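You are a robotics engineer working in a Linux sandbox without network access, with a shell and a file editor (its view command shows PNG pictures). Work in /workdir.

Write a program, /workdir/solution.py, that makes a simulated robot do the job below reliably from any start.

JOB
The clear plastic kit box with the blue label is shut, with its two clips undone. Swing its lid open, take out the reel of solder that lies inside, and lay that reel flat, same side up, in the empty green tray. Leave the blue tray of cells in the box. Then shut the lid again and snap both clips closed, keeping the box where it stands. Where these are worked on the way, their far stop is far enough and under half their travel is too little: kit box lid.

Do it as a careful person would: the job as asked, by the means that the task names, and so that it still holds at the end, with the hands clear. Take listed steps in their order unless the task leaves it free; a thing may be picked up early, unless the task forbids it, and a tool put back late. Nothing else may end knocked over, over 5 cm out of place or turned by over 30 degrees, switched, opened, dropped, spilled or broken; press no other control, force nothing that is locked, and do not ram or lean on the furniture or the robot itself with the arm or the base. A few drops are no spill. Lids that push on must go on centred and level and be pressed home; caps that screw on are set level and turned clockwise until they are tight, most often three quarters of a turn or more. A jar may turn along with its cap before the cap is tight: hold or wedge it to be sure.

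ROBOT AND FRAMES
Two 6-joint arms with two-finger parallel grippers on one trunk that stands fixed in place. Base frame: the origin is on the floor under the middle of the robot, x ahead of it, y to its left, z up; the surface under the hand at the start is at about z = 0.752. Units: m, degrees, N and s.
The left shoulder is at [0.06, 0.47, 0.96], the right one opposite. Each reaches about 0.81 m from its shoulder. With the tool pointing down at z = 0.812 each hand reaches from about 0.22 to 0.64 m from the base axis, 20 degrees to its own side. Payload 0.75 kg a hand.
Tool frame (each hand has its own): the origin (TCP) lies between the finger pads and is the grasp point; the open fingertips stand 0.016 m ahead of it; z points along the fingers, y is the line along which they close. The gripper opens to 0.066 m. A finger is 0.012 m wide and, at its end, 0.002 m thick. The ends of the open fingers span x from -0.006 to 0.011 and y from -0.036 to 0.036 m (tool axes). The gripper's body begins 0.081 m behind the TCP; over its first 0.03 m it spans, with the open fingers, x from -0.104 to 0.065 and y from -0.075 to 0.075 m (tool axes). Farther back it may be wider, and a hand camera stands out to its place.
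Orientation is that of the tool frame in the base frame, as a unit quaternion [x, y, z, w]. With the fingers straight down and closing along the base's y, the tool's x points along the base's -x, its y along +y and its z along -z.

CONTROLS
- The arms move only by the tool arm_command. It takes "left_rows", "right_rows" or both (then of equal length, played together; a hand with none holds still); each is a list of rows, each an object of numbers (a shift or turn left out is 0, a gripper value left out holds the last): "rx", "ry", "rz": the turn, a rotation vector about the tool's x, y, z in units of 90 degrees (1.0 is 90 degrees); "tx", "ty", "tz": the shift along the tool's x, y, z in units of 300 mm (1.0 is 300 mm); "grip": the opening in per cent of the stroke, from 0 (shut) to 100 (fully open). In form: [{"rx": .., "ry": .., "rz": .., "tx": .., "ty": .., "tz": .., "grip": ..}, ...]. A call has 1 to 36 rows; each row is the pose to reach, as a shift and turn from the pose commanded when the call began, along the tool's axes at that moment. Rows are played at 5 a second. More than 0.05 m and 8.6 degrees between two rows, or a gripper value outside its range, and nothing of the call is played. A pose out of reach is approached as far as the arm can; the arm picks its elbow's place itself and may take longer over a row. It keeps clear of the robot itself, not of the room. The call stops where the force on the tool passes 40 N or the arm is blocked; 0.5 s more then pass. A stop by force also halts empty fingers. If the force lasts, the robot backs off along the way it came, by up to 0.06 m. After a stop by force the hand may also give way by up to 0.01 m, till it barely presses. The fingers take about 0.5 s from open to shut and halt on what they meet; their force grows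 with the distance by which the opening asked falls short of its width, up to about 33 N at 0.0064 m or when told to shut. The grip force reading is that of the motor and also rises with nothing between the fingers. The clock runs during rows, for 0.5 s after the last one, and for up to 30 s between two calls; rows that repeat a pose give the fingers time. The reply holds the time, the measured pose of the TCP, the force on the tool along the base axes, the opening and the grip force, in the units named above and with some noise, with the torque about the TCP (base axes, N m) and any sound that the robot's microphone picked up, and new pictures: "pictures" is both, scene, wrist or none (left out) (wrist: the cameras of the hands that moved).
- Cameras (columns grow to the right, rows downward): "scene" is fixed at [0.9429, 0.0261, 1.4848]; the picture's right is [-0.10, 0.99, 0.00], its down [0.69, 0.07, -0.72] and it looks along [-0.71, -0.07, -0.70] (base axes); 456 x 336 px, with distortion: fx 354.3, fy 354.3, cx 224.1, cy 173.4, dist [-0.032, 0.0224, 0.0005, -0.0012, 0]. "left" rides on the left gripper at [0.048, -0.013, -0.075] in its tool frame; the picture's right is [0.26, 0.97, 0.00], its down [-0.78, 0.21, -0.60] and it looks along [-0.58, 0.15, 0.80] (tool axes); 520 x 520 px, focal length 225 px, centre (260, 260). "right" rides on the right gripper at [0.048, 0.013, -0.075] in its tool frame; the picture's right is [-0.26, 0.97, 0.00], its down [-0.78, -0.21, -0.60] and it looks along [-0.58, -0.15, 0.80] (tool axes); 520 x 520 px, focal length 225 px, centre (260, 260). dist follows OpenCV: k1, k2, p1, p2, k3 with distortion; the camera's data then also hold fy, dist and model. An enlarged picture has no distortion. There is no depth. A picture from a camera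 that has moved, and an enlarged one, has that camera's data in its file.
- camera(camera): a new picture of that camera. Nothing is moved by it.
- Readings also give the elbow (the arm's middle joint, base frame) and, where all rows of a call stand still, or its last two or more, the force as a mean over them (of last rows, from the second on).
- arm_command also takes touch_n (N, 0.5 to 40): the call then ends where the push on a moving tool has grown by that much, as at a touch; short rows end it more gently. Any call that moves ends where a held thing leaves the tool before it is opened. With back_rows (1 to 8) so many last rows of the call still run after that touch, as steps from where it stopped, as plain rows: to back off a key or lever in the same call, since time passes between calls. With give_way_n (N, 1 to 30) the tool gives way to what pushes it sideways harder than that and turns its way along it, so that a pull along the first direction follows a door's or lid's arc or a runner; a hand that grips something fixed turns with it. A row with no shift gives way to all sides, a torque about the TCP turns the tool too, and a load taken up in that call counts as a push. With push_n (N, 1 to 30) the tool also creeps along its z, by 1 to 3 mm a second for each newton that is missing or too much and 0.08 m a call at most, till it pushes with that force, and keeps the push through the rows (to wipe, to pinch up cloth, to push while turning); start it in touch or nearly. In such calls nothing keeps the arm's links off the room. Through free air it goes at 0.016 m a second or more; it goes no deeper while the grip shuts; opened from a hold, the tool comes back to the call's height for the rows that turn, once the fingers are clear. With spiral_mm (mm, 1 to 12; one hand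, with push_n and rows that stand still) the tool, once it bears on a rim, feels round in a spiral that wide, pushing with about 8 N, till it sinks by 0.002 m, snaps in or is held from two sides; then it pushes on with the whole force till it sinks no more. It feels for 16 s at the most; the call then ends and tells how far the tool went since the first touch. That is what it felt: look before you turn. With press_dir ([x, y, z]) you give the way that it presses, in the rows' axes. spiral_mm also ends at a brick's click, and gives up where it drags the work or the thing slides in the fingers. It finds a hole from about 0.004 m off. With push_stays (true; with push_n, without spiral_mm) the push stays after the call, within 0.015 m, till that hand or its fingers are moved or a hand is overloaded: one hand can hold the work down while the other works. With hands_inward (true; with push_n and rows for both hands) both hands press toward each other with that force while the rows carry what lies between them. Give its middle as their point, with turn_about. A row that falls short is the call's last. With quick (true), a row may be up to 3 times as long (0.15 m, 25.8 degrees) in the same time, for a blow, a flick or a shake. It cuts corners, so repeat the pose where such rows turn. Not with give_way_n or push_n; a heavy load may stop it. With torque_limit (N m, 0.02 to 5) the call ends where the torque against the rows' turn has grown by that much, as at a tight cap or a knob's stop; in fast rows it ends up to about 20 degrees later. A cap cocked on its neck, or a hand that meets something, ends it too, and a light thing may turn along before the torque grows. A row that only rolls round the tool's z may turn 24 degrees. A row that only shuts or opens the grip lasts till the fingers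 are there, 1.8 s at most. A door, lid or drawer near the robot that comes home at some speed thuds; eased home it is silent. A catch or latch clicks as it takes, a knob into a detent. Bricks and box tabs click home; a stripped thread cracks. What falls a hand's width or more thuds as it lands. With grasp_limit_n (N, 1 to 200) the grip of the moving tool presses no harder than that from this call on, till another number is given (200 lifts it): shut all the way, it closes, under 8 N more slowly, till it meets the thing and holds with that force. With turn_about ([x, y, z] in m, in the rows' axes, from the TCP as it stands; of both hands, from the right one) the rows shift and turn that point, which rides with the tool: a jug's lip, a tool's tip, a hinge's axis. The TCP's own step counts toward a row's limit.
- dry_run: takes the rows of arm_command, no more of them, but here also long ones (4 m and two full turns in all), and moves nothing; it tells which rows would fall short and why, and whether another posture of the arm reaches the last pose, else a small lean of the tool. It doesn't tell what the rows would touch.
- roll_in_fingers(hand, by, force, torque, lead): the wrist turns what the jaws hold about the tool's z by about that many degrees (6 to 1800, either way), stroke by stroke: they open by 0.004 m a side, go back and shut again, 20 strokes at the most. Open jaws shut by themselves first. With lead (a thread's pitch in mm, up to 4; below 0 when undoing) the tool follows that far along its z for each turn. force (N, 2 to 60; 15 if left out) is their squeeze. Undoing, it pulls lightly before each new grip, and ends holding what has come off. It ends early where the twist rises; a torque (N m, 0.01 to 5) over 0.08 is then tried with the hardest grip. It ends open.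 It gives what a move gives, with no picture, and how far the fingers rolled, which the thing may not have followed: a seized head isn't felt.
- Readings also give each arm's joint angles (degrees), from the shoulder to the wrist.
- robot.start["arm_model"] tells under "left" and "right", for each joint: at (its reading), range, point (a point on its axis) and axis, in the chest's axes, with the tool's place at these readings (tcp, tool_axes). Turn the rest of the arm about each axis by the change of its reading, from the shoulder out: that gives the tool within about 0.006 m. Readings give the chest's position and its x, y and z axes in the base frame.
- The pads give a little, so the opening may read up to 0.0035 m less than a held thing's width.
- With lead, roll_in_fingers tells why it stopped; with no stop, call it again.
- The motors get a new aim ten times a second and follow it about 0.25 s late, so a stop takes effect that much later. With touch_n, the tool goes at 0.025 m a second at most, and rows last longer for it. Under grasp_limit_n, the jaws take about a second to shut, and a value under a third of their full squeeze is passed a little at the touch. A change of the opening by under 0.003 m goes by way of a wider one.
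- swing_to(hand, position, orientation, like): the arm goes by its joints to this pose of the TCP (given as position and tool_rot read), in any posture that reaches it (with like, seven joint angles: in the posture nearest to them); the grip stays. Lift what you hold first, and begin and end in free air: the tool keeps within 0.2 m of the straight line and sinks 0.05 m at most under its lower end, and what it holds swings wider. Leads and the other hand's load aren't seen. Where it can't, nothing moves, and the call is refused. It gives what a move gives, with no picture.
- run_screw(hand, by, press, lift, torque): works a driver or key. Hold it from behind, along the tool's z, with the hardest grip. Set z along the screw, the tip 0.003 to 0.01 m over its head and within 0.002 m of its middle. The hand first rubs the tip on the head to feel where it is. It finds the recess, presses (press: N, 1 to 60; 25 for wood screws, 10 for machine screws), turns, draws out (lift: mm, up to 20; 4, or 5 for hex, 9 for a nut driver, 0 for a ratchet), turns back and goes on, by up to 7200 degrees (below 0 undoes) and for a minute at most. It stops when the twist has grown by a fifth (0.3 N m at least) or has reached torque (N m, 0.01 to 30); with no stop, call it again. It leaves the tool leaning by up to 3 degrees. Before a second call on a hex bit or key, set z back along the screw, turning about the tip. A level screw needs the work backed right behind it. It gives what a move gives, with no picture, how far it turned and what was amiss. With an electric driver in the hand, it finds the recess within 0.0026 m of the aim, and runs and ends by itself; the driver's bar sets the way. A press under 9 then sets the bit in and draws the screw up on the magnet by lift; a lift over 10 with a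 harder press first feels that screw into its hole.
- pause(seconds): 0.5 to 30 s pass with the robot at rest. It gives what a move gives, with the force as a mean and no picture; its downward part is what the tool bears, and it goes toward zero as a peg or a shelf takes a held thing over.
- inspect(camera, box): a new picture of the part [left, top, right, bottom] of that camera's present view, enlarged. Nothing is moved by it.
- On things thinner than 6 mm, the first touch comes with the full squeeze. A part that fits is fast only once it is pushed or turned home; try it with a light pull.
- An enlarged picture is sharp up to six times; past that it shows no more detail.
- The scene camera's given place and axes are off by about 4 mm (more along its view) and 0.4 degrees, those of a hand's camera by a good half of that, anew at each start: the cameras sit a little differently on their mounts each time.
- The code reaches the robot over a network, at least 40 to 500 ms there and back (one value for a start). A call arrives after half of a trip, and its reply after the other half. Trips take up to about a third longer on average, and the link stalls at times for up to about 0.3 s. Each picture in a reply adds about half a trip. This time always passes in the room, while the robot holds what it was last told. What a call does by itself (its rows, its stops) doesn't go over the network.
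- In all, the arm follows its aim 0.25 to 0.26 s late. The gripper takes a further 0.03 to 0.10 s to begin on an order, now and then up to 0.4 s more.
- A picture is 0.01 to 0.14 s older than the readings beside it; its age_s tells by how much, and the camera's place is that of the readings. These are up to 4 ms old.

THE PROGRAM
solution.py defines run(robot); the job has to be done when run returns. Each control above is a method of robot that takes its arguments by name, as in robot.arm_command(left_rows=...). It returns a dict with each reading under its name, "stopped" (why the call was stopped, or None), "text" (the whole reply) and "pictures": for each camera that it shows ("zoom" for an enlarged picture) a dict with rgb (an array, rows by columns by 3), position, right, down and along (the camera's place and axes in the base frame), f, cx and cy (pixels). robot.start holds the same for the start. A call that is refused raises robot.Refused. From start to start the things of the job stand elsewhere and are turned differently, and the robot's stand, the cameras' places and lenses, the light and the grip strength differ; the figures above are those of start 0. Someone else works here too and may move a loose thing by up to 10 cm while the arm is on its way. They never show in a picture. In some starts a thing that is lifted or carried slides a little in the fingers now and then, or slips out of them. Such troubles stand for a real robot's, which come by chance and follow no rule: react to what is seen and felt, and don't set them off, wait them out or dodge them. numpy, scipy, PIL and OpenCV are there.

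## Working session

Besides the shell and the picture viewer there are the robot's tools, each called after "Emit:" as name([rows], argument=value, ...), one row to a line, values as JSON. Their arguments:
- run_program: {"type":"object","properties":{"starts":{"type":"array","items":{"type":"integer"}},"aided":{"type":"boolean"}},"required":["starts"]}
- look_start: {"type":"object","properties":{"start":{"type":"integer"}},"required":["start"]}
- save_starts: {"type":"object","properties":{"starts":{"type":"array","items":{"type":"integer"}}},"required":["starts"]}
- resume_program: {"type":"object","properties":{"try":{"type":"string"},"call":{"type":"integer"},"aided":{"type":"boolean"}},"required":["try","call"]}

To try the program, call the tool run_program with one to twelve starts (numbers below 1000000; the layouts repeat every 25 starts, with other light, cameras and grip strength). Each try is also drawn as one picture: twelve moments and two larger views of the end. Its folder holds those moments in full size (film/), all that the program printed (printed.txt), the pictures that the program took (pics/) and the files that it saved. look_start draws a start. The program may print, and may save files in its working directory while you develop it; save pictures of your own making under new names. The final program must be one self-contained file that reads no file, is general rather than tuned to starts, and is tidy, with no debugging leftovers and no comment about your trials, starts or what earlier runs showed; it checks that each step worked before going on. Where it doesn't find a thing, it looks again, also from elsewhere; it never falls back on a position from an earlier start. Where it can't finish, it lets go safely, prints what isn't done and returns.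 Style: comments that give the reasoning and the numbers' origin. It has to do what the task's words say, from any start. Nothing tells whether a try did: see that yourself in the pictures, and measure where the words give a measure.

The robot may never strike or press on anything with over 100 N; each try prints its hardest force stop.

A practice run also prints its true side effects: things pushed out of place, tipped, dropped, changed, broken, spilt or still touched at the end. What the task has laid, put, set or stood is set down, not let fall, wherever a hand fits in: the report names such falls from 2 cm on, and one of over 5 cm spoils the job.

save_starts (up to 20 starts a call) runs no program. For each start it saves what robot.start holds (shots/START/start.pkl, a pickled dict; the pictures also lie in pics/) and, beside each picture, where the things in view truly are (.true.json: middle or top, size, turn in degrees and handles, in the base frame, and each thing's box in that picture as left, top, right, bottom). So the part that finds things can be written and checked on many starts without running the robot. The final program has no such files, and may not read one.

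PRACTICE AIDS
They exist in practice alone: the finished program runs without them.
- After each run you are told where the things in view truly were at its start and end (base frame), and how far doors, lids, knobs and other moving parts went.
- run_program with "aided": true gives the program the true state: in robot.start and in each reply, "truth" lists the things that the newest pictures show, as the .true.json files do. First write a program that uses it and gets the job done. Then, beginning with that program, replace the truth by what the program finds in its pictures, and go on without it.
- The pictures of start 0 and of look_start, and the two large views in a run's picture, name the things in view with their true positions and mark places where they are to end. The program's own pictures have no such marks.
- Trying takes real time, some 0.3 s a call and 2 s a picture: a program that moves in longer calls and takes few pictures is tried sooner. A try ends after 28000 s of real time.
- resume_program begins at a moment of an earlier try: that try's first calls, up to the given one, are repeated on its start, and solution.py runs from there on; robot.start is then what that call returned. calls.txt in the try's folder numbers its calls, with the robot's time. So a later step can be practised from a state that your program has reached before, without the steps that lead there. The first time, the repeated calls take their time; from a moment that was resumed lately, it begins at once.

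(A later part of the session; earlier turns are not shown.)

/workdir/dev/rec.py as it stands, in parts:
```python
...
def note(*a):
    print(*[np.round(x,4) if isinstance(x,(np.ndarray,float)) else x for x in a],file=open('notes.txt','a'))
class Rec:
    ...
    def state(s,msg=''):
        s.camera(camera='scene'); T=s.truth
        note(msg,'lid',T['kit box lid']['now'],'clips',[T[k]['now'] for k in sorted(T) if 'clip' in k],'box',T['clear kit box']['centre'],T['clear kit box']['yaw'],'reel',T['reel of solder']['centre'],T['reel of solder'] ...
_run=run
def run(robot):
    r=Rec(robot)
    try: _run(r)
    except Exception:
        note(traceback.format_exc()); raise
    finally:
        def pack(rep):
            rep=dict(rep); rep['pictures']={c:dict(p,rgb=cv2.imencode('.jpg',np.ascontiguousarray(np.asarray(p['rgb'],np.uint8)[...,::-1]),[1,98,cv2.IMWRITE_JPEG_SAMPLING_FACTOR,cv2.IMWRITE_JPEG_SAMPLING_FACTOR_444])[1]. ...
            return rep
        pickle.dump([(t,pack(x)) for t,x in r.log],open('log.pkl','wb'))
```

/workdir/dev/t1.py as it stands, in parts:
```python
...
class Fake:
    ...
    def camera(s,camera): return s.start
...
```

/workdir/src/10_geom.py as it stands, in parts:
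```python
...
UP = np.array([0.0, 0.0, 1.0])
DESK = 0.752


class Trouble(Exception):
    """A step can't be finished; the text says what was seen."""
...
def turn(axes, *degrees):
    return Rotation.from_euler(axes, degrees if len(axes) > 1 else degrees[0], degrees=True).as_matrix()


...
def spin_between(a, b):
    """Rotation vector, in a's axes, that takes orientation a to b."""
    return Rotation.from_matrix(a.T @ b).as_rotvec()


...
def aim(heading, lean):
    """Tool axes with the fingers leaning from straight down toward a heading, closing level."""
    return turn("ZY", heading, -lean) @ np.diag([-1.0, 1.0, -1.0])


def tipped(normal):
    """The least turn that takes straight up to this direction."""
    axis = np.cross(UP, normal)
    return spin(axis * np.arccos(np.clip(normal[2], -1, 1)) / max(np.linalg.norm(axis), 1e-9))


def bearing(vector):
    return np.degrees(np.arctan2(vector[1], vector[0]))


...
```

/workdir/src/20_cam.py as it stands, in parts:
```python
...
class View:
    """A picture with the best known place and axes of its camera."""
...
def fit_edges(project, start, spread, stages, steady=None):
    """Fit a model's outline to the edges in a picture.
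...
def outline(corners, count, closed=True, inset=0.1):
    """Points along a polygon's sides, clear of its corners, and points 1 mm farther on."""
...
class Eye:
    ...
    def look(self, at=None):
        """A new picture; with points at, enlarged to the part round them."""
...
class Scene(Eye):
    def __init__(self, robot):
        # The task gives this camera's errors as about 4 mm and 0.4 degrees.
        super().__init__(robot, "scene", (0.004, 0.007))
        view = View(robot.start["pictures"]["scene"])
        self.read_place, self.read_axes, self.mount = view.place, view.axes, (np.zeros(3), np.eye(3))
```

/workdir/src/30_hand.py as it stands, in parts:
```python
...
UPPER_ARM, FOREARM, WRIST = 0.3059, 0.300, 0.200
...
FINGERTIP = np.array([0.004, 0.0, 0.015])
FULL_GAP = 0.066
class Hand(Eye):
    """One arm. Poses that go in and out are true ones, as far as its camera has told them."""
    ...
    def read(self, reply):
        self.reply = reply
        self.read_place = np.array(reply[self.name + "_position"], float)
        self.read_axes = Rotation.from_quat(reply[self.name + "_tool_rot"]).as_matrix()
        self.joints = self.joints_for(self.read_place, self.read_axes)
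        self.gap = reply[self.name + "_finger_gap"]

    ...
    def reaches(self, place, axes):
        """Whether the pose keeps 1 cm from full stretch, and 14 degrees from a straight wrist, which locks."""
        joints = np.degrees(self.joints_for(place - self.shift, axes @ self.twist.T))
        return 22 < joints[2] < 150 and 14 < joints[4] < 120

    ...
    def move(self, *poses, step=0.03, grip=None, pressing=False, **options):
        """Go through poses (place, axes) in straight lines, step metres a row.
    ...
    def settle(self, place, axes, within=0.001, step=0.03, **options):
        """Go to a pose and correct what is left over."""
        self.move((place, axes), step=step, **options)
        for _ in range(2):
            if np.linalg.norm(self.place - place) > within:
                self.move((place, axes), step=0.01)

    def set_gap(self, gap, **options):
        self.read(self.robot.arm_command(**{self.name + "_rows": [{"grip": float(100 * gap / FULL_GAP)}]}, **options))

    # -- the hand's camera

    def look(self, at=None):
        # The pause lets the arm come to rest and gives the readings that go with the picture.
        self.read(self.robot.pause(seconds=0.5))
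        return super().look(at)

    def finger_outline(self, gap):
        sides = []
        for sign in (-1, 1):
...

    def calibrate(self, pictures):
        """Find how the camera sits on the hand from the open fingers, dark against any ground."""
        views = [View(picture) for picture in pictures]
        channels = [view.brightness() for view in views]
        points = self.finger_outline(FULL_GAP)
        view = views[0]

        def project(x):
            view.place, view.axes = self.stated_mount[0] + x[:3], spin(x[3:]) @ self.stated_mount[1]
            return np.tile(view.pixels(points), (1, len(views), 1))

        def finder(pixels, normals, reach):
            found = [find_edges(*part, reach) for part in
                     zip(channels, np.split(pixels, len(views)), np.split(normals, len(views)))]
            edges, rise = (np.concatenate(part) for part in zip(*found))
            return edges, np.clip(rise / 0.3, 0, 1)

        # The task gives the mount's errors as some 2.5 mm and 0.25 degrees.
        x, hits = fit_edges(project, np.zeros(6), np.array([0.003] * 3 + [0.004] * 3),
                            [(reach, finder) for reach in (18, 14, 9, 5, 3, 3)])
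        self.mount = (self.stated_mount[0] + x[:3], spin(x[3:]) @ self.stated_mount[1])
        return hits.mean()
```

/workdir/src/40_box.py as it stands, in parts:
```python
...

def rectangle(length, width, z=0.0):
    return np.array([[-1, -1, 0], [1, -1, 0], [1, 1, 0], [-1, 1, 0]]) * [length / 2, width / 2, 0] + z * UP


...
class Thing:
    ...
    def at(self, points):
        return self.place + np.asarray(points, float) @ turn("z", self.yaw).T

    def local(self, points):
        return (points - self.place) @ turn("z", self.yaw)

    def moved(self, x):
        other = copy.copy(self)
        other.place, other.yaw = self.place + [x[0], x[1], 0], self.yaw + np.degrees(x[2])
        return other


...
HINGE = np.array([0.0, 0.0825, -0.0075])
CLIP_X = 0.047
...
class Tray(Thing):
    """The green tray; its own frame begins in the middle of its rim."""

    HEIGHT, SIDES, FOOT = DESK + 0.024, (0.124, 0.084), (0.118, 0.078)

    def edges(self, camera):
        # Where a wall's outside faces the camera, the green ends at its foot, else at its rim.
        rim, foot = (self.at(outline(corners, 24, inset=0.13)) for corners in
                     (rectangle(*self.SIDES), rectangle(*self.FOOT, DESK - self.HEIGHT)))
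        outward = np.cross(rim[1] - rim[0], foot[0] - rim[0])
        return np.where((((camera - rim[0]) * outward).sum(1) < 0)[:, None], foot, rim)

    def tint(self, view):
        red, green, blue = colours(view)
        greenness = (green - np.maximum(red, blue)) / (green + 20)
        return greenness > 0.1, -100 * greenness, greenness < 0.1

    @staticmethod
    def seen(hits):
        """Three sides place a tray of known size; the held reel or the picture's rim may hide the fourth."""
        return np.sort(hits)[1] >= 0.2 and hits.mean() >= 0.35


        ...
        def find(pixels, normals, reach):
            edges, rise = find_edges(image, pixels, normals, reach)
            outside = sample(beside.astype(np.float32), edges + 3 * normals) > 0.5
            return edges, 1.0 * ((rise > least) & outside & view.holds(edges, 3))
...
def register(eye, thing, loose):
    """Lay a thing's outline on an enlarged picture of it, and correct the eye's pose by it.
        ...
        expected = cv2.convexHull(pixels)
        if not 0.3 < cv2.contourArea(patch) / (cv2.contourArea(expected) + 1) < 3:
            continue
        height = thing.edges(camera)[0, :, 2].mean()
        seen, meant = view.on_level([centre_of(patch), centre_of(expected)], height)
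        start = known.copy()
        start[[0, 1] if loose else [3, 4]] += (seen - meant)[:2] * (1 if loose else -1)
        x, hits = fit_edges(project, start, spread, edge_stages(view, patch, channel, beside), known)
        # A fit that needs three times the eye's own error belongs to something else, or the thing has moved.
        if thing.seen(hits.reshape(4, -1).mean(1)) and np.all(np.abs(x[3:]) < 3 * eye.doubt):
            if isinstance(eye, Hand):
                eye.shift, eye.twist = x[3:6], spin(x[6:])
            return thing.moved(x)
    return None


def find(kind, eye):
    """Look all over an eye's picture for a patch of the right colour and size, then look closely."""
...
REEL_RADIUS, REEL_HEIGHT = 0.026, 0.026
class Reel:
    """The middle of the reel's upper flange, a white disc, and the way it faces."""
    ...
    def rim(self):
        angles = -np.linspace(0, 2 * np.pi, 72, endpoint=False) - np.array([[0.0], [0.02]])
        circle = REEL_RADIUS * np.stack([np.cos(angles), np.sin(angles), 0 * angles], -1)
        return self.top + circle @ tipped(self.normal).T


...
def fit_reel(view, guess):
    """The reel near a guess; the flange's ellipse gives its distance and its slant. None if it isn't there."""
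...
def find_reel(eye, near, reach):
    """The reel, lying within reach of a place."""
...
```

```bash
cd /workdir; python - <<'E'
s=open('src/40_box.py').read()
s=s.replace("HEIGHT, SIDES, FOOT = DESK + 0.024, (0.124, 0.084), (0.118, 0.078)","HEIGHT, SIDES = DESK + 0.0225, (0.1305, 0.0905)\n    WALL, FLOOR = 0.003, DESK + 0.002")
s=s.replace('''        rim, foot = (self.at(outline(corners, 24, inset=0.13)) for corners in
                     (rectangle(*self.SIDES), rectangle(*self.FOOT, DESK - self.HEIGHT)))
        outward = np.cross(rim[1] - rim[0], foot[0] - rim[0])
        return np.where((((camera - rim[0]) * outward).sum(1) < 0)[:, None], foot, rim)
''','''        rim = self.at(outline(rectangle(*self.SIDES), 24, inset=0.13))
        facing = ((camera - rim[0]) * np.cross(rim[1] - rim[0], UP)).sum(1) > 0
        return rim - facing[:, None] * (self.HEIGHT - DESK) * UP
''')
s=s.replace("def rectangle(length, width, z=0.0):","def rectangle(length, width):").replace(" * [length / 2, width / 2, 0] + z * UP"," * [length / 2, width / 2, 0]")
s=s.replace("needs three times the eye's own error","needs over three times the eye's own error").replace("< 3 * eye.doubt","< 3.5 * eye.doubt")
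open('src/40_box.py','w').write(s)
s=open('src/20_cam.py').read()
s=s.replace('''about 4 mm and 0.4 degrees.
        super().__init__(robot, "scene", (0.004, 0.007))''','''0.4 degrees and 4 mm, more along its view.
        super().__init__(robot, "scene", (0.007, 0.007))''')
open('src/20_cam.py','w').write(s)
s=open('src/10_geom.py').read()
s=s.replace("DESK = 0.752\n","DESK = 0.752\nFINGERS_DOWN = np.diag([-1.0, 1.0, -1.0])\n").replace('-lean) @ np.diag([-1.0, 1.0, -1.0])','-lean) @ FINGERS_DOWN')
open('src/10_geom.py','w').write(s)
E
cat > src/50_job.py <<'E'


# ---------------------------------------------------------------- the job

# The point of the pads that holds the reel's upper flange; the tips then reach 14 mm below it.
PINCH = np.array([0.0045, 0.0, 0.0])
# The box's rim stands 35 mm over the reel's foot. Carrying just over it keeps any fall short.
CARRY = 0.046


class Job:
    def __init__(self, robot):
        self.robot = robot
        self.scene = Scene(robot)
        self.left, self.right = Hand(robot, "left"), Hand(robot, "right")
        self.box = self.tray = None

    # -- poses at the box

    def finger_at(self, hand, point, lean, gap=FULL_GAP):
        """The pose that has the lower fingertip at a point of the box's frame.

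        Each hand leans in from its own side, one finger over the other, so that the lower one
        lies flat like a spatula and the camera sees the label between the two.
        """
        axes = turn("xz", -hand.side * lean, self.box.yaw) @ FINGERS_DOWN
        return self.box.at(point) - axes @ (FINGERTIP + [0, hand.side * gap / 2, 0]), axes

    def on_arc(self, hand, angle, out=0.0):
        """The pose that bears the lid at this angle, or lies so far out from there."""
        # The right finger goes under a clip, which reaches from 165 to 177 mm from the hinge: deeper
        # in, it would catch on the lid's skirt. The left bears the lid's top between the clips.
        x, radius = (0.0, 0.152 + out) if hand is self.left else (-CLIP_X, 0.168 + out)
        y, z = radius * np.cos(np.radians(angle)), radius * np.sin(np.radians(angle))
        # Low down, a lean of over 65 degrees would bring the gripper's rail onto the desk.
        return self.finger_at(hand, HINGE + [x, -y, z], np.interp(z, [-0.01, 0.01, 0.04, 0.07], [65, 69, 78, 85]))

    def sweep(self, hand, first, last, step=0.015):
        angles = np.linspace(first, last, 2 + int(abs(last - first) / 10))
        hand.move(*[self.on_arc(hand, angle) for angle in angles[1:]], step=step)

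    def park(self, hand):
        hand.move(self.finger_at(hand, [0, hand.side * 0.23, 0.15], 45), grip=FULL_GAP)

    # -- looking

    def search(self, what, finder, hands):
        """Look with the scene camera; failing that, with free hands from several places."""
        found = finder(self.scene)
        for x, heading in ((0.28, 25), (0.40, 25), (0.48, 0), (0.33, 60)):
            for hand in hands:
                if found:
                    return found
                hand.move((np.array([x, hand.side * 0.2, 1.02]), aim(-hand.side * heading, 10)), grip=FULL_GAP)
                # The move may also have cleared the scene camera's view.
                found = finder(self.scene) or finder(hand)
        if not found:
            raise Trouble(f"no camera finds {what}")
        return found

    def sight(self, hand, point, lean, gap=FULL_GAP):
        """Go to a pose near the work and correct the hand there by the label."""
        # Should the label not show from the first place, it may from 2 cm higher and farther back.
        for offset in ([0, 0, 0], [-0.01, hand.side * 0.01, 0.02]):
            hand.move(self.finger_at(hand, np.add(point, offset), lean, gap), grip=gap)
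            if register(hand, self.box, loose=False):
                return True
        return False

    # -- the lid

    def reach_clip(self):
        """Bring the right finger before a clip and the left behind the lid. False if the box isn't as found."""
        left, right = self.left, self.right
        views = {left: [0, 0.15, 0.08], right: [-CLIP_X, -0.125, 0.05]}
        for hand, point in views.items():
            hand.move(self.finger_at(hand, np.add(point, [0, hand.side * 0.04, 0.1]), 45),
                      self.finger_at(hand, point, 65), grip=FULL_GAP)
            hand.calibrate()
        if not all(self.sight(hand, point, 65) for hand, point in views.items()):
            return False
        # The hinge's friction holds the lid between about 77 and 96 degrees; past that it falls open.
        left.move(self.on_arc(left, 130), self.on_arc(left, 108))
        # The clip's end is at y = -95 mm and its hook at z = -10 mm.
        before = [-CLIP_X, -0.110, -0.019]
        shift = right.shift
        if not self.sight(right, before, 65) or np.linalg.norm(right.shift - shift) > 0.006:
            return False
        right.settle(*self.finger_at(right, before, 65), step=0.01)
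        return True

    def open_lid(self):
        left, right = self.left, self.right
        for _ in range(4):
            self.box = self.search("the kit box", lambda eye: find(Box, eye), (left, right))
            if self.reach_clip():
                right.move(self.on_arc(right, -4), self.on_arc(right, 4), step=0.006)
                self.sweep(right, 4, 101)
                right.move(self.on_arc(right, 70))
                self.park(right)
                self.sweep(left, 108, 178)
                self.sweep(left, 178, 189, step=0.005)
                left.move(self.on_arc(left, 187, out=0.04), step=0.008)
                left.move(self.finger_at(left, [0, 0.30, 0.07], 55))
                left.look(at=self.box.at(rectangle(0.094, 0.05) + [0, 0.165, -0.017]))
                self.park(left)
                return
            for hand in (right, left):
                hand.move((hand.place + [0, hand.side * 0.03, 0.06], hand.axes))
                self.park(hand)
        raise Trouble("the lid won't open")

    def shut_lid(self):
        left, right = self.left, self.right
        left.move(self.finger_at(left, [0, 0.30, 0.07], 55), self.on_arc(left, 187, out=0.04))
        left.move(self.on_arc(left, 189), step=0.008)
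        right.move(self.on_arc(right, 70))
        self.sweep(left, 189, 73)
        left.move(self.on_arc(left, 110, out=0.02))
        self.sweep(right, 70, 6)
        right.move(self.on_arc(right, -4), step=0.002)
        right.move(self.finger_at(right, [-CLIP_X, -0.11, -0.019], 65), step=0.01)
        if not self.sight(right, [-CLIP_X, -0.125, 0.05], 65):
            raise Trouble("the lid isn't seen to lie shut")

    # -- the reel

    def carrier(self):
        """The hand nearest to the tray, and the lean that takes it there with 2 cm to spare."""
        distance, hand = min(((np.linalg.norm((self.tray.place - h.shoulder)[:2]), h)
                              for h in (self.left, self.right)), key=lambda pair: pair[0])
        spare = (distance + 0.02 - 0.595) / WRIST
        # Past 40 degrees the hand's camera would come down on the box's rim.
        return hand, float(np.clip(np.degrees(np.arcsin(np.clip(spare, 0, 1))), 22, 40))

    def grip_axes(self, hand, top, lean):
        """A heading for the hand that reaches the reel and leaves the fingers most room."""
        def merit(heading):
            axes = aim(heading, lean)
            if not all(hand.reaches(top + rise * UP, axes) for rise in (0, CARRY)):
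                return -np.inf
            fingers = top + 0.04 * np.outer([-1, 1], axes[:, 1])
            room = 0.012
            for thing, sides in ((self.box, (0.18, 0.158)), (self.tray, self.tray.SIDES)):
                past = (np.abs(thing.local(fingers)[:, :2]) - np.array(sides) / 2).max(1)
                inside = (np.abs(thing.local(top)[:2]) < np.array(sides) / 2).all()
                room = min(room, (-past if inside else past).min())
            return room - 0.00005 * abs(heading + hand.side * 20)

        heading = max(-hand.side * np.arange(-40, 91, 5), key=merit)
        return aim(heading, lean) if np.isfinite(merit(heading)) else None

    def pick(self, hand, reel, lean):
        """Close in on the reel by looks from ever nearer, grip it and lift it. False if it isn't held."""
        axes = self.grip_axes(hand, reel.top, lean)
        if axes is None:
            raise Trouble("the reel lies out of reach")
        for back in (0.11, 0.04, 0.04, 0.04):
            hand.move((reel.top - axes @ (PINCH + [0, 0, back]), axes), grip=FULL_GAP)
            was, reel = reel, find_reel(hand, reel.top, 0.04)
            if not reel:
                return False
            # The flange's slant also shows how far the hand itself is off level.
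            axes = tipped(reel.normal) @ aim(bearing(axes[:, 2]), lean) if back > 0.1 else axes
            if back < 0.1 and np.linalg.norm(reel.top - was.top) < 0.008:
                break
        grip = reel.top - axes @ PINCH
        hand.settle(grip, axes, within=0.002, step=0.008)
        hand.set_gap(0.0)
        if not hand.holds_reel():
            hand.set_gap(FULL_GAP)
            hand.move((grip + 0.06 * UP, axes))
            return False
        self.source = (grip, axes)
        self.held = Reel((reel.top - hand.place) @ hand.axes, reel.normal @ hand.axes)
        hand.move((grip + CARRY * UP, axes), step=0.01)
        return hand.holds_reel()

    def set_down_pose(self, hand, lean):
        """The pose that has the held reel flat in the middle of the tray; None if that is out of reach."""
        top = self.tray.at([0, 0, Tray.FLOOR + REEL_HEIGHT - Tray.HEIGHT])
        # Should the reach need it, a reel let down on its edge from up to 12 degrees settles flat.
        for more in (0, 4, 8, 12):
            axes = self.grip_axes(hand, top, lean + more)
            if axes is not None:
                return top - axes @ self.held.top, axes
        return None

    def lay(self, hand):
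        """Carry the reel to the tray and set it down there. False if it was lost or had to be put back."""
        for _ in range(5):
            lean = np.degrees(np.arctan2(-self.held.normal[0], -self.held.normal[2]))
            pose = self.set_down_pose(hand, lean)
            if pose is None:
                break
            hand.move((pose[0] + CARRY * UP, pose[1]), step=0.02)
            if not hand.holds_reel():
                return False
            # The reel may have slid in the fingers, and the tray may have been moved.
            guess = Reel(hand.place + hand.axes @ self.held.top, hand.axes @ self.held.normal)
            reel = fit_reel(hand.look(at=guess.rim()[0]), guess)
            if reel:
                self.held = Reel((reel.top - hand.place) @ hand.axes, reel.normal @ hand.axes)
            tray = register(hand, self.tray, loose=True)
            if not tray:
                self.tray = self.search("the green tray", lambda eye: find(Tray, eye), [self.other(hand)])
                continue
            moved, self.tray = np.linalg.norm(tray.place - self.tray.place), tray
            pose = self.set_down_pose(hand, lean)
            if moved < 0.02 and pose is not None:
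                hand.settle(pose[0] + 0.03 * UP, pose[1], within=0.002, step=0.01)
                return self.release(hand, *pose)
        hand.move((self.source[0] + CARRY * UP, self.source[1]), step=0.02)
        self.release(hand, *self.source)
        return False

    def release(self, hand, place, axes):
        # Aiming 2 mm too deep makes sure that the reel rests before the fingers open, by 5 mm a side.
        hand.move((place - 0.002 * UP, axes), step=0.005)
        held = hand.holds_reel()
        hand.set_gap(0.061)
        hand.move((place + 0.04 * UP, axes), step=0.01)
        return held

    def lies_in_tray(self, hand):
        hand.move((self.tray.place - 0.14 * hand.axes[:, 2], hand.axes), grip=FULL_GAP)
        self.tray = register(hand, self.tray, loose=True) or self.tray
        reel = find_reel(hand, self.tray.place, 0.05)
        if not reel:
            return False
        room = np.array(Tray.SIDES) / 2 - REEL_RADIUS
        # On the rim, the reel would lie 20 mm too high or some 20 degrees aslant.
        return (np.all(np.abs(self.tray.local(reel.top)[:2]) < room) and reel.tilt < 10
                and abs(reel.top[2] - Tray.FLOOR - REEL_HEIGHT) < 0.008)

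    def other(self, hand):
        return self.right if hand is self.left else self.left

    def look_for_reel(self, hand, lean, near):
        axes = aim(-hand.side * 20, lean)
        place = near - 0.17 * axes[:, 2]
        if hand.reaches(place, axes):
            hand.move((place, axes), grip=FULL_GAP)
            reel = find_reel(hand, near, 0.1)
            if reel:
                return reel
        self.park(hand)
        return self.search("the reel", lambda eye: find_reel(eye, near, 0.2), (hand, self.other(hand)))

    def move_reel(self):
        # The hands' errors depend on their posture, so those found at the lid are kept for the lid.
        kept = [(hand, hand.shift, hand.twist) for hand in (self.left, self.right)]
        near = self.box.place
        for _ in range(6):
            self.tray = self.search("the green tray", lambda eye: find(Tray, eye), (self.left, self.right))
            hand, lean = self.carrier()
            reel = self.look_for_reel(hand, lean, near)
            done = self.pick(hand, reel, lean) and self.lay(hand) and self.lies_in_tray(hand)
            near = hand.place * [1, 1, 0] + self.box.place * UP
            hand.move((hand.place + 0.03 * UP, hand.axes), grip=FULL_GAP)
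            self.park(hand)
            if done:
                for hand, shift, twist in kept:
                    hand.shift, hand.twist = shift, twist
                return
        raise Trouble("the reel isn't seen to lie flat in the tray")

    # -- the clips

    def snap(self, x):
        """Fold a clip down and press it home while the left hand holds the lid and the box."""
        left, right = self.left, self.right
        # Beside the label, in line with the push. The arm gives about 1 mm a newton.
        left.move(self.finger_at(left, [1.35 * x, 0, 0.02], 45, 0))
        left.move(self.finger_at(left, [1.35 * x, 0, -0.014], 45, 0), step=0.006, pressing=True)
        if not self.sight(right, [-0.012, -0.095, 0.045], 24, 0):
            return False
        # At this lean the back of the shut fingers stands upright, 2 mm ahead of their middle: the
        # tip folds the clip down on its way past, and that broad face then presses it in at any height.
        right.settle(*self.finger_at(right, [x, -0.092, 0.008], 24, 0), step=0.015)
        clicked = False
        # The shut clip's lip lies at y = -88 mm; the rest of the way is for the arm's give.
        for y in (-0.092, -0.089, -0.086, -0.083, -0.080):
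            reply = right.move(self.finger_at(right, [x, y, -0.024], 24, 0), step=0.004, pressing=True)
            clicked = "click" in str(reply.get("heard"))
            if clicked:
                break
        right.move(*[self.finger_at(right, [x, -0.107, z], 24, 0) for z in (-0.02, 0.02)], step=0.012)
        left.move(self.finger_at(left, [1.35 * x, 0, 0.025], 45, 0), step=0.012)
        return clicked

    def snap_clips(self):
        if not self.sight(self.left, [0, 0.08, 0.06], 45, 0):
            raise Trouble("the left hand doesn't see the label")
        self.look_at_clips()
        for x in (-CLIP_X, CLIP_X):
            if not (self.snap(x) or self.snap(x)):
                raise Trouble("a clip doesn't click home")
        self.park(self.left)
        self.look_at_clips()

    def look_at_clips(self):
        self.right.move(self.finger_at(self.right, [-0.03, -0.09, 0.10], 10), grip=FULL_GAP)
        self.right.look(at=self.box.at([[-0.06, -0.1, 0], [0.06, -0.1, 0], [-0.05, 0.03, 0], [0.05, 0.03, 0]]))


def run(robot):
    job = Job(robot)
    steps = [("open the lid", job.open_lid), ("lay the reel in the tray", job.move_reel),
             ("shut the lid", job.shut_lid), ("snap the clips", job.snap_clips)]
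    try:
        while steps:
            steps[0][1]()
            steps.pop(0)
    except (Trouble, robot.Refused) as why:
        print(f"Stopped: {why}. Not done: {', '.join(name for name, _ in steps)}.")
    if job.box:
        job.park(job.left)
        job.park(job.right)
E
python - <<'E'
s=open('/workdir/src/30_hand.py').read()
s=s.replace('''    def calibrate(self, pictures):
        """Find how the camera sits on the hand from the open fingers, dark against any ground."""
        views = [View(picture) for picture in pictures]
''','''    def calibrate(self):
        """Find how the camera sits on the hand from the open fingers, dark against any ground."""
        views = [View(reply["pictures"][self.name]) for reply in (self.robot.start, self.robot.camera(camera=self.name))]
''').replace("        return hits.mean()\n","").replace("x, hits = fit_edges(project, np.zeros(6), np.array([0.003] * 3 + [0.004] * 3),\n                            [","x, _ = fit_edges(project, np.zeros(6), np.array([0.003] * 3 + [0.004] * 3),\n                         [")
s=s.replace('''    # -- the hand's camera
''','''    def holds_reel(self):
        # The reel is 52 mm wide, and the pads give by up to 3.5 mm.
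        return 0.04 < self.gap < 0.056

    # -- the hand's camera
''')
open('/workdir/src/30_hand.py','w').write(s)
s=open('/workdir/dev/rec.py').read()
s=s.replace("_run=run\n",'''def fmt(x):
    if isinstance(x,Thing): return '%s %s %.1f'%(type(x).__name__,x.place[:2].round(4),x.yaw)
    if isinstance(x,Reel): return 'Reel %s tilt %.1f'%(x.top.round(4),x.tilt)
    if isinstance(x,Hand): return '%s[%s %s]'%(x.name[0],(x.shift*1000).round(1),np.degrees(spin_between(np.eye(3),x.twist)).round(1))
    if isinstance(x,Eye): return 'scene'
    return str(x) if isinstance(x,(bool,np.bool_,type(None))) else ''
def spy(f,state=False):
    def g(*a,**k):
        out=f(*a,**k)
        note('>',_R[0].n,f.__name__,*[fmt(x) for x in a if isinstance(x,Eye)],'->',fmt(out))
        if state and _R[0].truth: _R[0].state('   T')
        return out
    return g
_R=[]
for _n in('register','fit_reel'): globals()[_n]=spy(globals()[_n])
for _n in('open_lid','shut_lid','pick','lay','snap','lies_in_tray'): setattr(Job,_n,spy(getattr(Job,_n),True))
_run=run
''').replace("    r=Rec(robot)\n","    r=Rec(robot); _R[:]=[r]\n")
s=s.replace("T['reel of solder']['centre'],T['reel of solder']['tilt'])","[T.get('reel of solder',{}).get(k) for k in('centre','tilt')],'tray',T.get('parts tray',{}).get('top'))")
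open('/workdir/dev/rec.py','w').write(s)
E
cat > mk.sh <<'E'
cd /workdir; cat src/*.py dev/rec.py > solution.py; python -m pyflakes solution.py 2>/dev/null; python -c "import ast;ast.parse(open('solution.py').read())"
E
sh mk.sh; python dev/t3.py | cut -c1-200
```

```text
1 ([9.0, 6.0], np.float64(0.1)) [1.0, 1.0, 1.0, 1.0] [-0.0, -0.0, -11.0, 3.0, 5.0, -4.0] ([11.0, -5.0], np.float64(-0.2)) [1.0, 1.0, 1.0, 1.0] [-0.0, 0.0, -7.0, 1.0, -6.0, 5.0]
3 ([-2.0, 8.0], np.float64(-0.2)) [1.0, 1.0, 1.0, 1.0] [-0.0, -0.0, -16.0, -7.0, 7.0, -7.0] ([-6.0, -2.0], np.float64(-0.2)) [1.0, 1.0, 1.0, 0.6] [0.0, -0.0, -7.0, -6.0, 5.0, -5.0]
5 ([-13.0, 2.0], np.float64(0.1)) [1.0, 1.0, 1.0, 1.0] [0.0, 0.0, -3.0, -11.0, -2.0, 4.0] ([2.0, 5.0], np.float64(-0.3)) [1.0, 1.0, 1.0, 1.0] [-0.0, -0.0, -4.0, -4.0, 4.0, -7.0]
8 ([-0.0, -19.0], np.float64(0.5)) [1.0, 1.0, 1.0, 1.0] [-0.0, 0.0, -10.0, 1.0, -3.0, 3.0] ([11.0, -20.0], np.float64(0.4)) [1.0, 1.0, 1.0, 1.0] [-0.0, 0.0, 9.0, -17.0, 2.0, -2.0]
12 ([-7.0, 9.0], np.float64(-0.3)) [1.0, 1.0, 1.0, 1.0] [0.0, -0.0, -10.0, 7.0, 7.0, -9.0] ([-7.0, -1.0], np.float64(-0.4)) [1.0, 1.0, 1.0, 1.0] [0.0, 0.0, -1.0, 1.0, -0.0, 1.0]
14 ([2.0, -12.0], np.float64(0.3)) [1.0, 1.0, 1.0, 1.0] [0.0, 0.0, -8.0, 6.0, -3.0, 5.0] ([2.0, -5.0], np.float64(0.2)) [1.0, 1.0, 0.9, 1.0] [0.0, -0.0, -2.0, 3.0, 1.0, -1.0]
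17 ([5.0, 3.0], np.float64(0.0)) [1.0, 1.0, 1.0, 1.0] [0.0, -0.0, -11.0, 12.0, 3.0, -3.0] ([9.0, -3.0], np.float64(-0.4)) [1.0, 1.0, 1.0, 1.0] [0.0, 0.0, -3.0, 1.0, -4.0, 4.0]
19 ([2.0, 6.0], np.float64(-0.3)) [1.0, 1.0, 1.0, 1.0] [-0.0, -0.0, -18.0, 12.0, 3.0, -4.0] ([3.0, 2.0], np.float64(-0.1)) [1.0, 1.0, 1.0, 1.0] [0.0, 0.0, -8.0, 2.0, 0.0, -0.0]
```

Emit:
run_program(starts=[3,8,17], aided=true)

```text
start 3: the program ran to its end; ended at 262 s after 181 calls; force stops 0; side effects: parts tray was pushed out of place; yellow wire reel was pushed out of place; picture: runs/013_start3/film.png
truly, at the start (base frame, m): kit box lid middle [0.374, -0.042, 0.791], turned to -0.0 degrees (shut 0.0, open 186.0); reel of solder middle [0.41, -0.05, 0.766], turned -90.0 degrees; parts tray top [0.609, -0.042, 0.754], turned -154.0 degrees; right kit box clip middle [0.421, -0.133, 0.787], turned to 80.0 degrees (shut 0.0, open 80.0); left kit box clip middle [0.327, -0.133, 0.786], turned to 80.0 degrees (shut 0.0, open 80.0); fresh alkaline cell middle [0.325, -0.008, 0.761], turned 0.0 degrees; fresh alkaline cell middle [0.325, -0.025, 0.761], turned 0.0 degrees; fresh alkaline cell middle [0.325, -0.042, 0.761], turned 0.0 degrees; fresh alkaline cell middle [0.325, -0.059, 0.761], turned 0.0 degrees; tray of fresh cells middle [0.325, -0.05, 0.76], turned 0.0 degrees; yellow wire reel middle [0.38, 0.1, 0.763], turned -90.0 degrees; clear kit box middle [0.375, -0.042, 0.769], turned 0.0 degrees; fresh alkaline cell middle [0.325, -0.076, 0.761], turned 0.0 degrees; fresh alkaline cell middle [0.325, -0.093, 0.761], turned 0.0 degrees; sealed controller board pack middle [0.536, -0.31, 0.76], turned 0.0 degrees; ultrasonic sensor middle [0.546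, -0.359, 0.759], turned -103.0 degrees
truly, at the end (base frame, m): kit box lid middle [0.373, -0.075, 0.791], turned to -0.0 degrees (shut 0.0, open 186.0); reel of solder middle [0.405, -0.091, 0.766], turned -90.0 degrees; parts tray top [0.548, 0.015, 0.754], turned -175.0 degrees; left kit box clip middle [0.326, -0.165, 0.783], turned to 54.5 degrees (shut 0.0, open 80.0); fresh alkaline cell middle [0.323, -0.14, 0.761], turned 0.0 degrees; fresh alkaline cell middle [0.323, -0.126, 0.761], turned 0.0 degrees; sealed controller board pack middle [0.536, -0.31, 0.76], turned 0.0 degrees; fresh alkaline cell middle [0.322, -0.112, 0.761], turned 0.0 degrees; fresh alkaline cell middle [0.322, -0.098, 0.761], turned 0.0 degrees; sealed character display pack middle [0.479, -0.415, 0.761], turned 0.0 degrees; clear kit box middle [0.373, -0.075, 0.769], turned 0.0 degrees; tray of fresh cells middle [0.323, -0.091, 0.76], turned 0.0 degrees; fresh alkaline cell middle [0.321, -0.083, 0.761], turned 0.0 degrees; ultrasonic sensor middle [0.546, -0.359, 0.759], turned -103.0 degrees; sealed diode pack middle [0.553, -0.399, 0.758], turned 0.0 degrees; fresh alkaline cell middle [0.321, -0.057, 0.761], turned 0.0 degrees
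truly, parts that move: kit box lid turns from 0 (shut) to 186 (open) degrees: -0 at the start, -0 to 100 on the way, -0 at the end; right kit box clip turns from 0 (shut) to 80 (open) degrees: 80 at the start, 79.5 to 80 on the way, 79.5 at the end; left kit box clip turns from 0 (shut) to 80 (open) degrees: 80 at the start, 54.5 to 80 on the way, 54.5 at the end; ctrl key slides from 0 (shut) to 4 (open) mm: -0 at the start, -0 to -0 on the way, -0 at the end; fn key slides from 0 (shut) to 4 (open) mm: -0 at the start, -0 to -0 on the way, -0 at the end; shift key slides from 0 (shut) to 4 (open) mm: -0 at the start, -0 to -0 on the way, -0 at the end; alt key slides from 0 (shut) to 4 (open) mm: -0 at the start, -0 to -0 on the way, -0 at the end; caps key slides from 0 (shut) to 4 (open) mm: -0 at the start, -0 to -0 on the way, -0 at the end
Stopped: the lid isn't seen to lie shut. Not done: shut the lid, snap the clips.

start 8: the program ran to its end; ended at 125 s after 103 calls; force stops 0; side effects: none; picture: runs/013_start8/film.png
truly, at the start (base frame, m): kit box lid middle [0.324, -0.092, 0.791], turned to -0.0 degrees (shut 0.0, open 186.0); reel of solder middle [0.36, -0.1, 0.766], turned -90.0 degrees; parts tray top [0.555, -0.023, 0.754], turned -138.0 degrees; left kit box clip middle [0.277, -0.183, 0.786], turned to 80.0 degrees (shut 0.0, open 80.0); yellow wire reel middle [0.33, 0.05, 0.763], turned -90.0 degrees; fresh alkaline cell middle [0.275, -0.058, 0.761], turned 0.0 degrees; fresh alkaline cell middle [0.275, -0.075, 0.761], turned 0.0 degrees; fresh alkaline cell middle [0.275, -0.092, 0.761], turned 0.0 degrees; clear kit box middle [0.325, -0.092, 0.769], turned 0.0 degrees; fresh alkaline cell middle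 [0.275, -0.109, 0.761], turned 0.0 degrees; tray of fresh cells middle [0.275, -0.1, 0.76], turned 0.0 degrees; fresh alkaline cell middle [0.275, -0.126, 0.761], turned 0.0 degrees; fresh alkaline cell middle [0.275, -0.143, 0.761], turned 0.0 degrees; parts tray middle [0.555, -0.023, 0.764], turned -138.0 degrees; sealed controller board pack middle [0.486, -0.359, 0.76], turned 0.0 degrees
truly, at the end (base frame, m): kit box lid middle [0.323, -0.093, 0.791], turned to -0.0 degrees (shut 0.0, open 186.0); reel of solder middle [0.358, -0.101, 0.766], turned -89.0 degrees; parts tray top [0.555, -0.023, 0.754], turned -138.0 degrees; right kit box clip middle [0.372, -0.184, 0.787], turned to 79.6 degrees (shut 0.0, open 80.0); left kit box clip middle [0.278, -0.186, 0.786], turned to 79.7 degrees (shut 0.0, open 80.0); yellow wire reel middle [0.33, 0.05, 0.763], turned -90.0 degrees; sealed controller board pack middle [0.486, -0.359, 0.76], turned 0.0 degrees; fresh alkaline cell middle [0.274, -0.144, 0.761], turned 1.0 degrees; sealed character display pack middle [0.429, -0.465, 0.761], turned 0.0 degrees; fresh alkaline cell middle [0.274, -0.127, 0.761], turned 1.0 degrees; fresh alkaline cell middle [0.272, -0.059, 0.761], turned 1.0 degrees; ultrasonic sensor middle [0.496, -0.409, 0.759], turned -103.0 degrees; fresh alkaline cell middle [0.274, -0.11, 0.761], turned 1.0 degrees; fresh alkaline cell middle [0.273, -0.076, 0.761], turned 1.0 degrees; sealed diode pack middle [0.503, -0.449, 0.758], turned 0.0 degrees; clear kit box middle [0.323, -0.093, 0.769], turned 1.0 degrees
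truly, parts that move: kit box lid turns from 0 (shut) to 186 (open) degrees: -0 at the start, -0 to 98.7 on the way, -0 at the end; left kit box clip turns from 0 (shut) to 80 (open) degrees: 80 at the start, 79.7 to 80 on the way, 79.7 at the end; right kit box clip turns from 0 (shut) to 80 (open) degrees: 80 at the start, 79.6 to 80 on the way, 79.6 at the end; potentiometer shaft turns from 0 (shut) to 300 (open) degrees: 0 at the start, 0 to 0 on the way, 0 at the end
Stopped: the reel isn't seen to lie flat in the tray. Not done: lay the reel in the tray, shut the lid, snap the clips.

start 17: the program ran to its end; ended at 210 s after 151 calls; force stops 1, the hardest at 40 N; side effects: yellow wire reel was pushed out of place; picture: runs/013_start17/film.png
truly, at the start (base frame, m): kit box lid middle [0.324, 0.108, 0.791], turned to -0.0 degrees (shut 0.0, open 186.0); reel of solder middle [0.36, 0.1, 0.766], turned -90.0 degrees; parts tray top [0.616, 0.161, 0.754], turned -26.0 degrees; left kit box clip middle [0.278, 0.017, 0.786], turned to 80.0 degrees (shut 0.0, open 80.0); fresh alkaline cell middle [0.275, 0.057, 0.761], turned 0.0 degrees; yellow wire reel middle [0.33, 0.25, 0.763], turned -90.0 degrees; fresh alkaline cell middle [0.275, 0.074, 0.761], turned 0.0 degrees; fresh alkaline cell middle [0.275, 0.091, 0.761], turned 0.0 degrees; tray of fresh cells middle [0.275, 0.1, 0.76], turned 0.0 degrees; fresh alkaline cell middle [0.275, 0.142, 0.761], turned 0.0 degrees; fresh alkaline cell middle [0.275, 0.108, 0.761], turned 0.0 degrees; clear kit box middle [0.325, 0.109, 0.769], turned 0.0 degrees; fresh alkaline cell middle [0.275, 0.125, 0.761], turned 0.0 degrees; sealed controller board pack middle [0.486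, -0.159, 0.76], turned 0.0 degrees; sealed character display pack middle [0.429, -0.264, 0.761], turned 0.0 degrees; ultrasonic sensor middle [0.496, -0.209, 0.759], turned -103.0 degrees
truly, at the end (base frame, m): kit box lid middle [0.331, 0.103, 0.791], turned to -0.0 degrees (shut 0.0, open 186.0); reel of solder middle [0.367, 0.064, 0.766], turned -81.0 degrees; parts tray top [0.616, 0.161, 0.754], turned -27.0 degrees; right kit box clip middle [0.387, 0.024, 0.781], turned to -0.0 degrees (shut 0.0, open 80.0); left kit box clip middle [0.293, 0.014, 0.779], turned to -0.0 degrees (shut 0.0, open 80.0); sealed controller board pack middle [0.486, -0.159, 0.76], turned 0.0 degrees; sealed character display pack middle [0.429, -0.264, 0.761], turned 0.0 degrees; fresh alkaline cell middle [0.285, 0.058, 0.761], turned 6.0 degrees; ultrasonic sensor middle [0.496, -0.209, 0.759], turned -103.0 degrees; fresh alkaline cell middle [0.277, 0.132, 0.761], turned 6.0 degrees; fresh alkaline cell middle [0.283, 0.072, 0.761], turned 6.0 degrees; sealed diode pack middle [0.503, -0.249, 0.758], turned 0.0 degrees; fresh alkaline cell middle [0.278, 0.117, 0.761], turned 6.0 degrees; fresh alkaline cell middle [0.281, 0.087, 0.761], turned 6.0 degrees; tray of fresh cells middle [0.282, 0.082, 0.76], turned 6.0 degrees; clear kit box middle [0.331, 0.103, 0.769], turned 6.0 degrees
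truly, parts that move: kit box lid turns from 0 (shut) to 186 (open) degrees: -0 at the start, -0 to 100.1 on the way, -0 at the end; left kit box clip turns from 0 (shut) to 80 (open) degrees: 80 at the start, -0 to 80 on the way, -0 at the end; right kit box clip turns from 0 (shut) to 80 (open) degrees: 80 at the start, -0 to 80 on the way, -0 at the end; ctrl key slides from 0 (shut) to 4 (open) mm: -0 at the start, -0 to -0 on the way, -0 at the end; shift key slides from 0 (shut) to 4 (open) mm: -0 at the start, -0 to -0 on the way, -0 at the end; fn key slides from 0 (shut) to 4 (open) mm: -0 at the start, -0 to -0 on the way, -0 at the end; caps key slides from 0 (shut) to 4 (open) mm: -0 at the start, -0 to -0 on the way, -0 at the end; tab key slides from 0 (shut) to 4 (open) mm: -0 at the start, -0 to -0 on the way, -0 at the end
```

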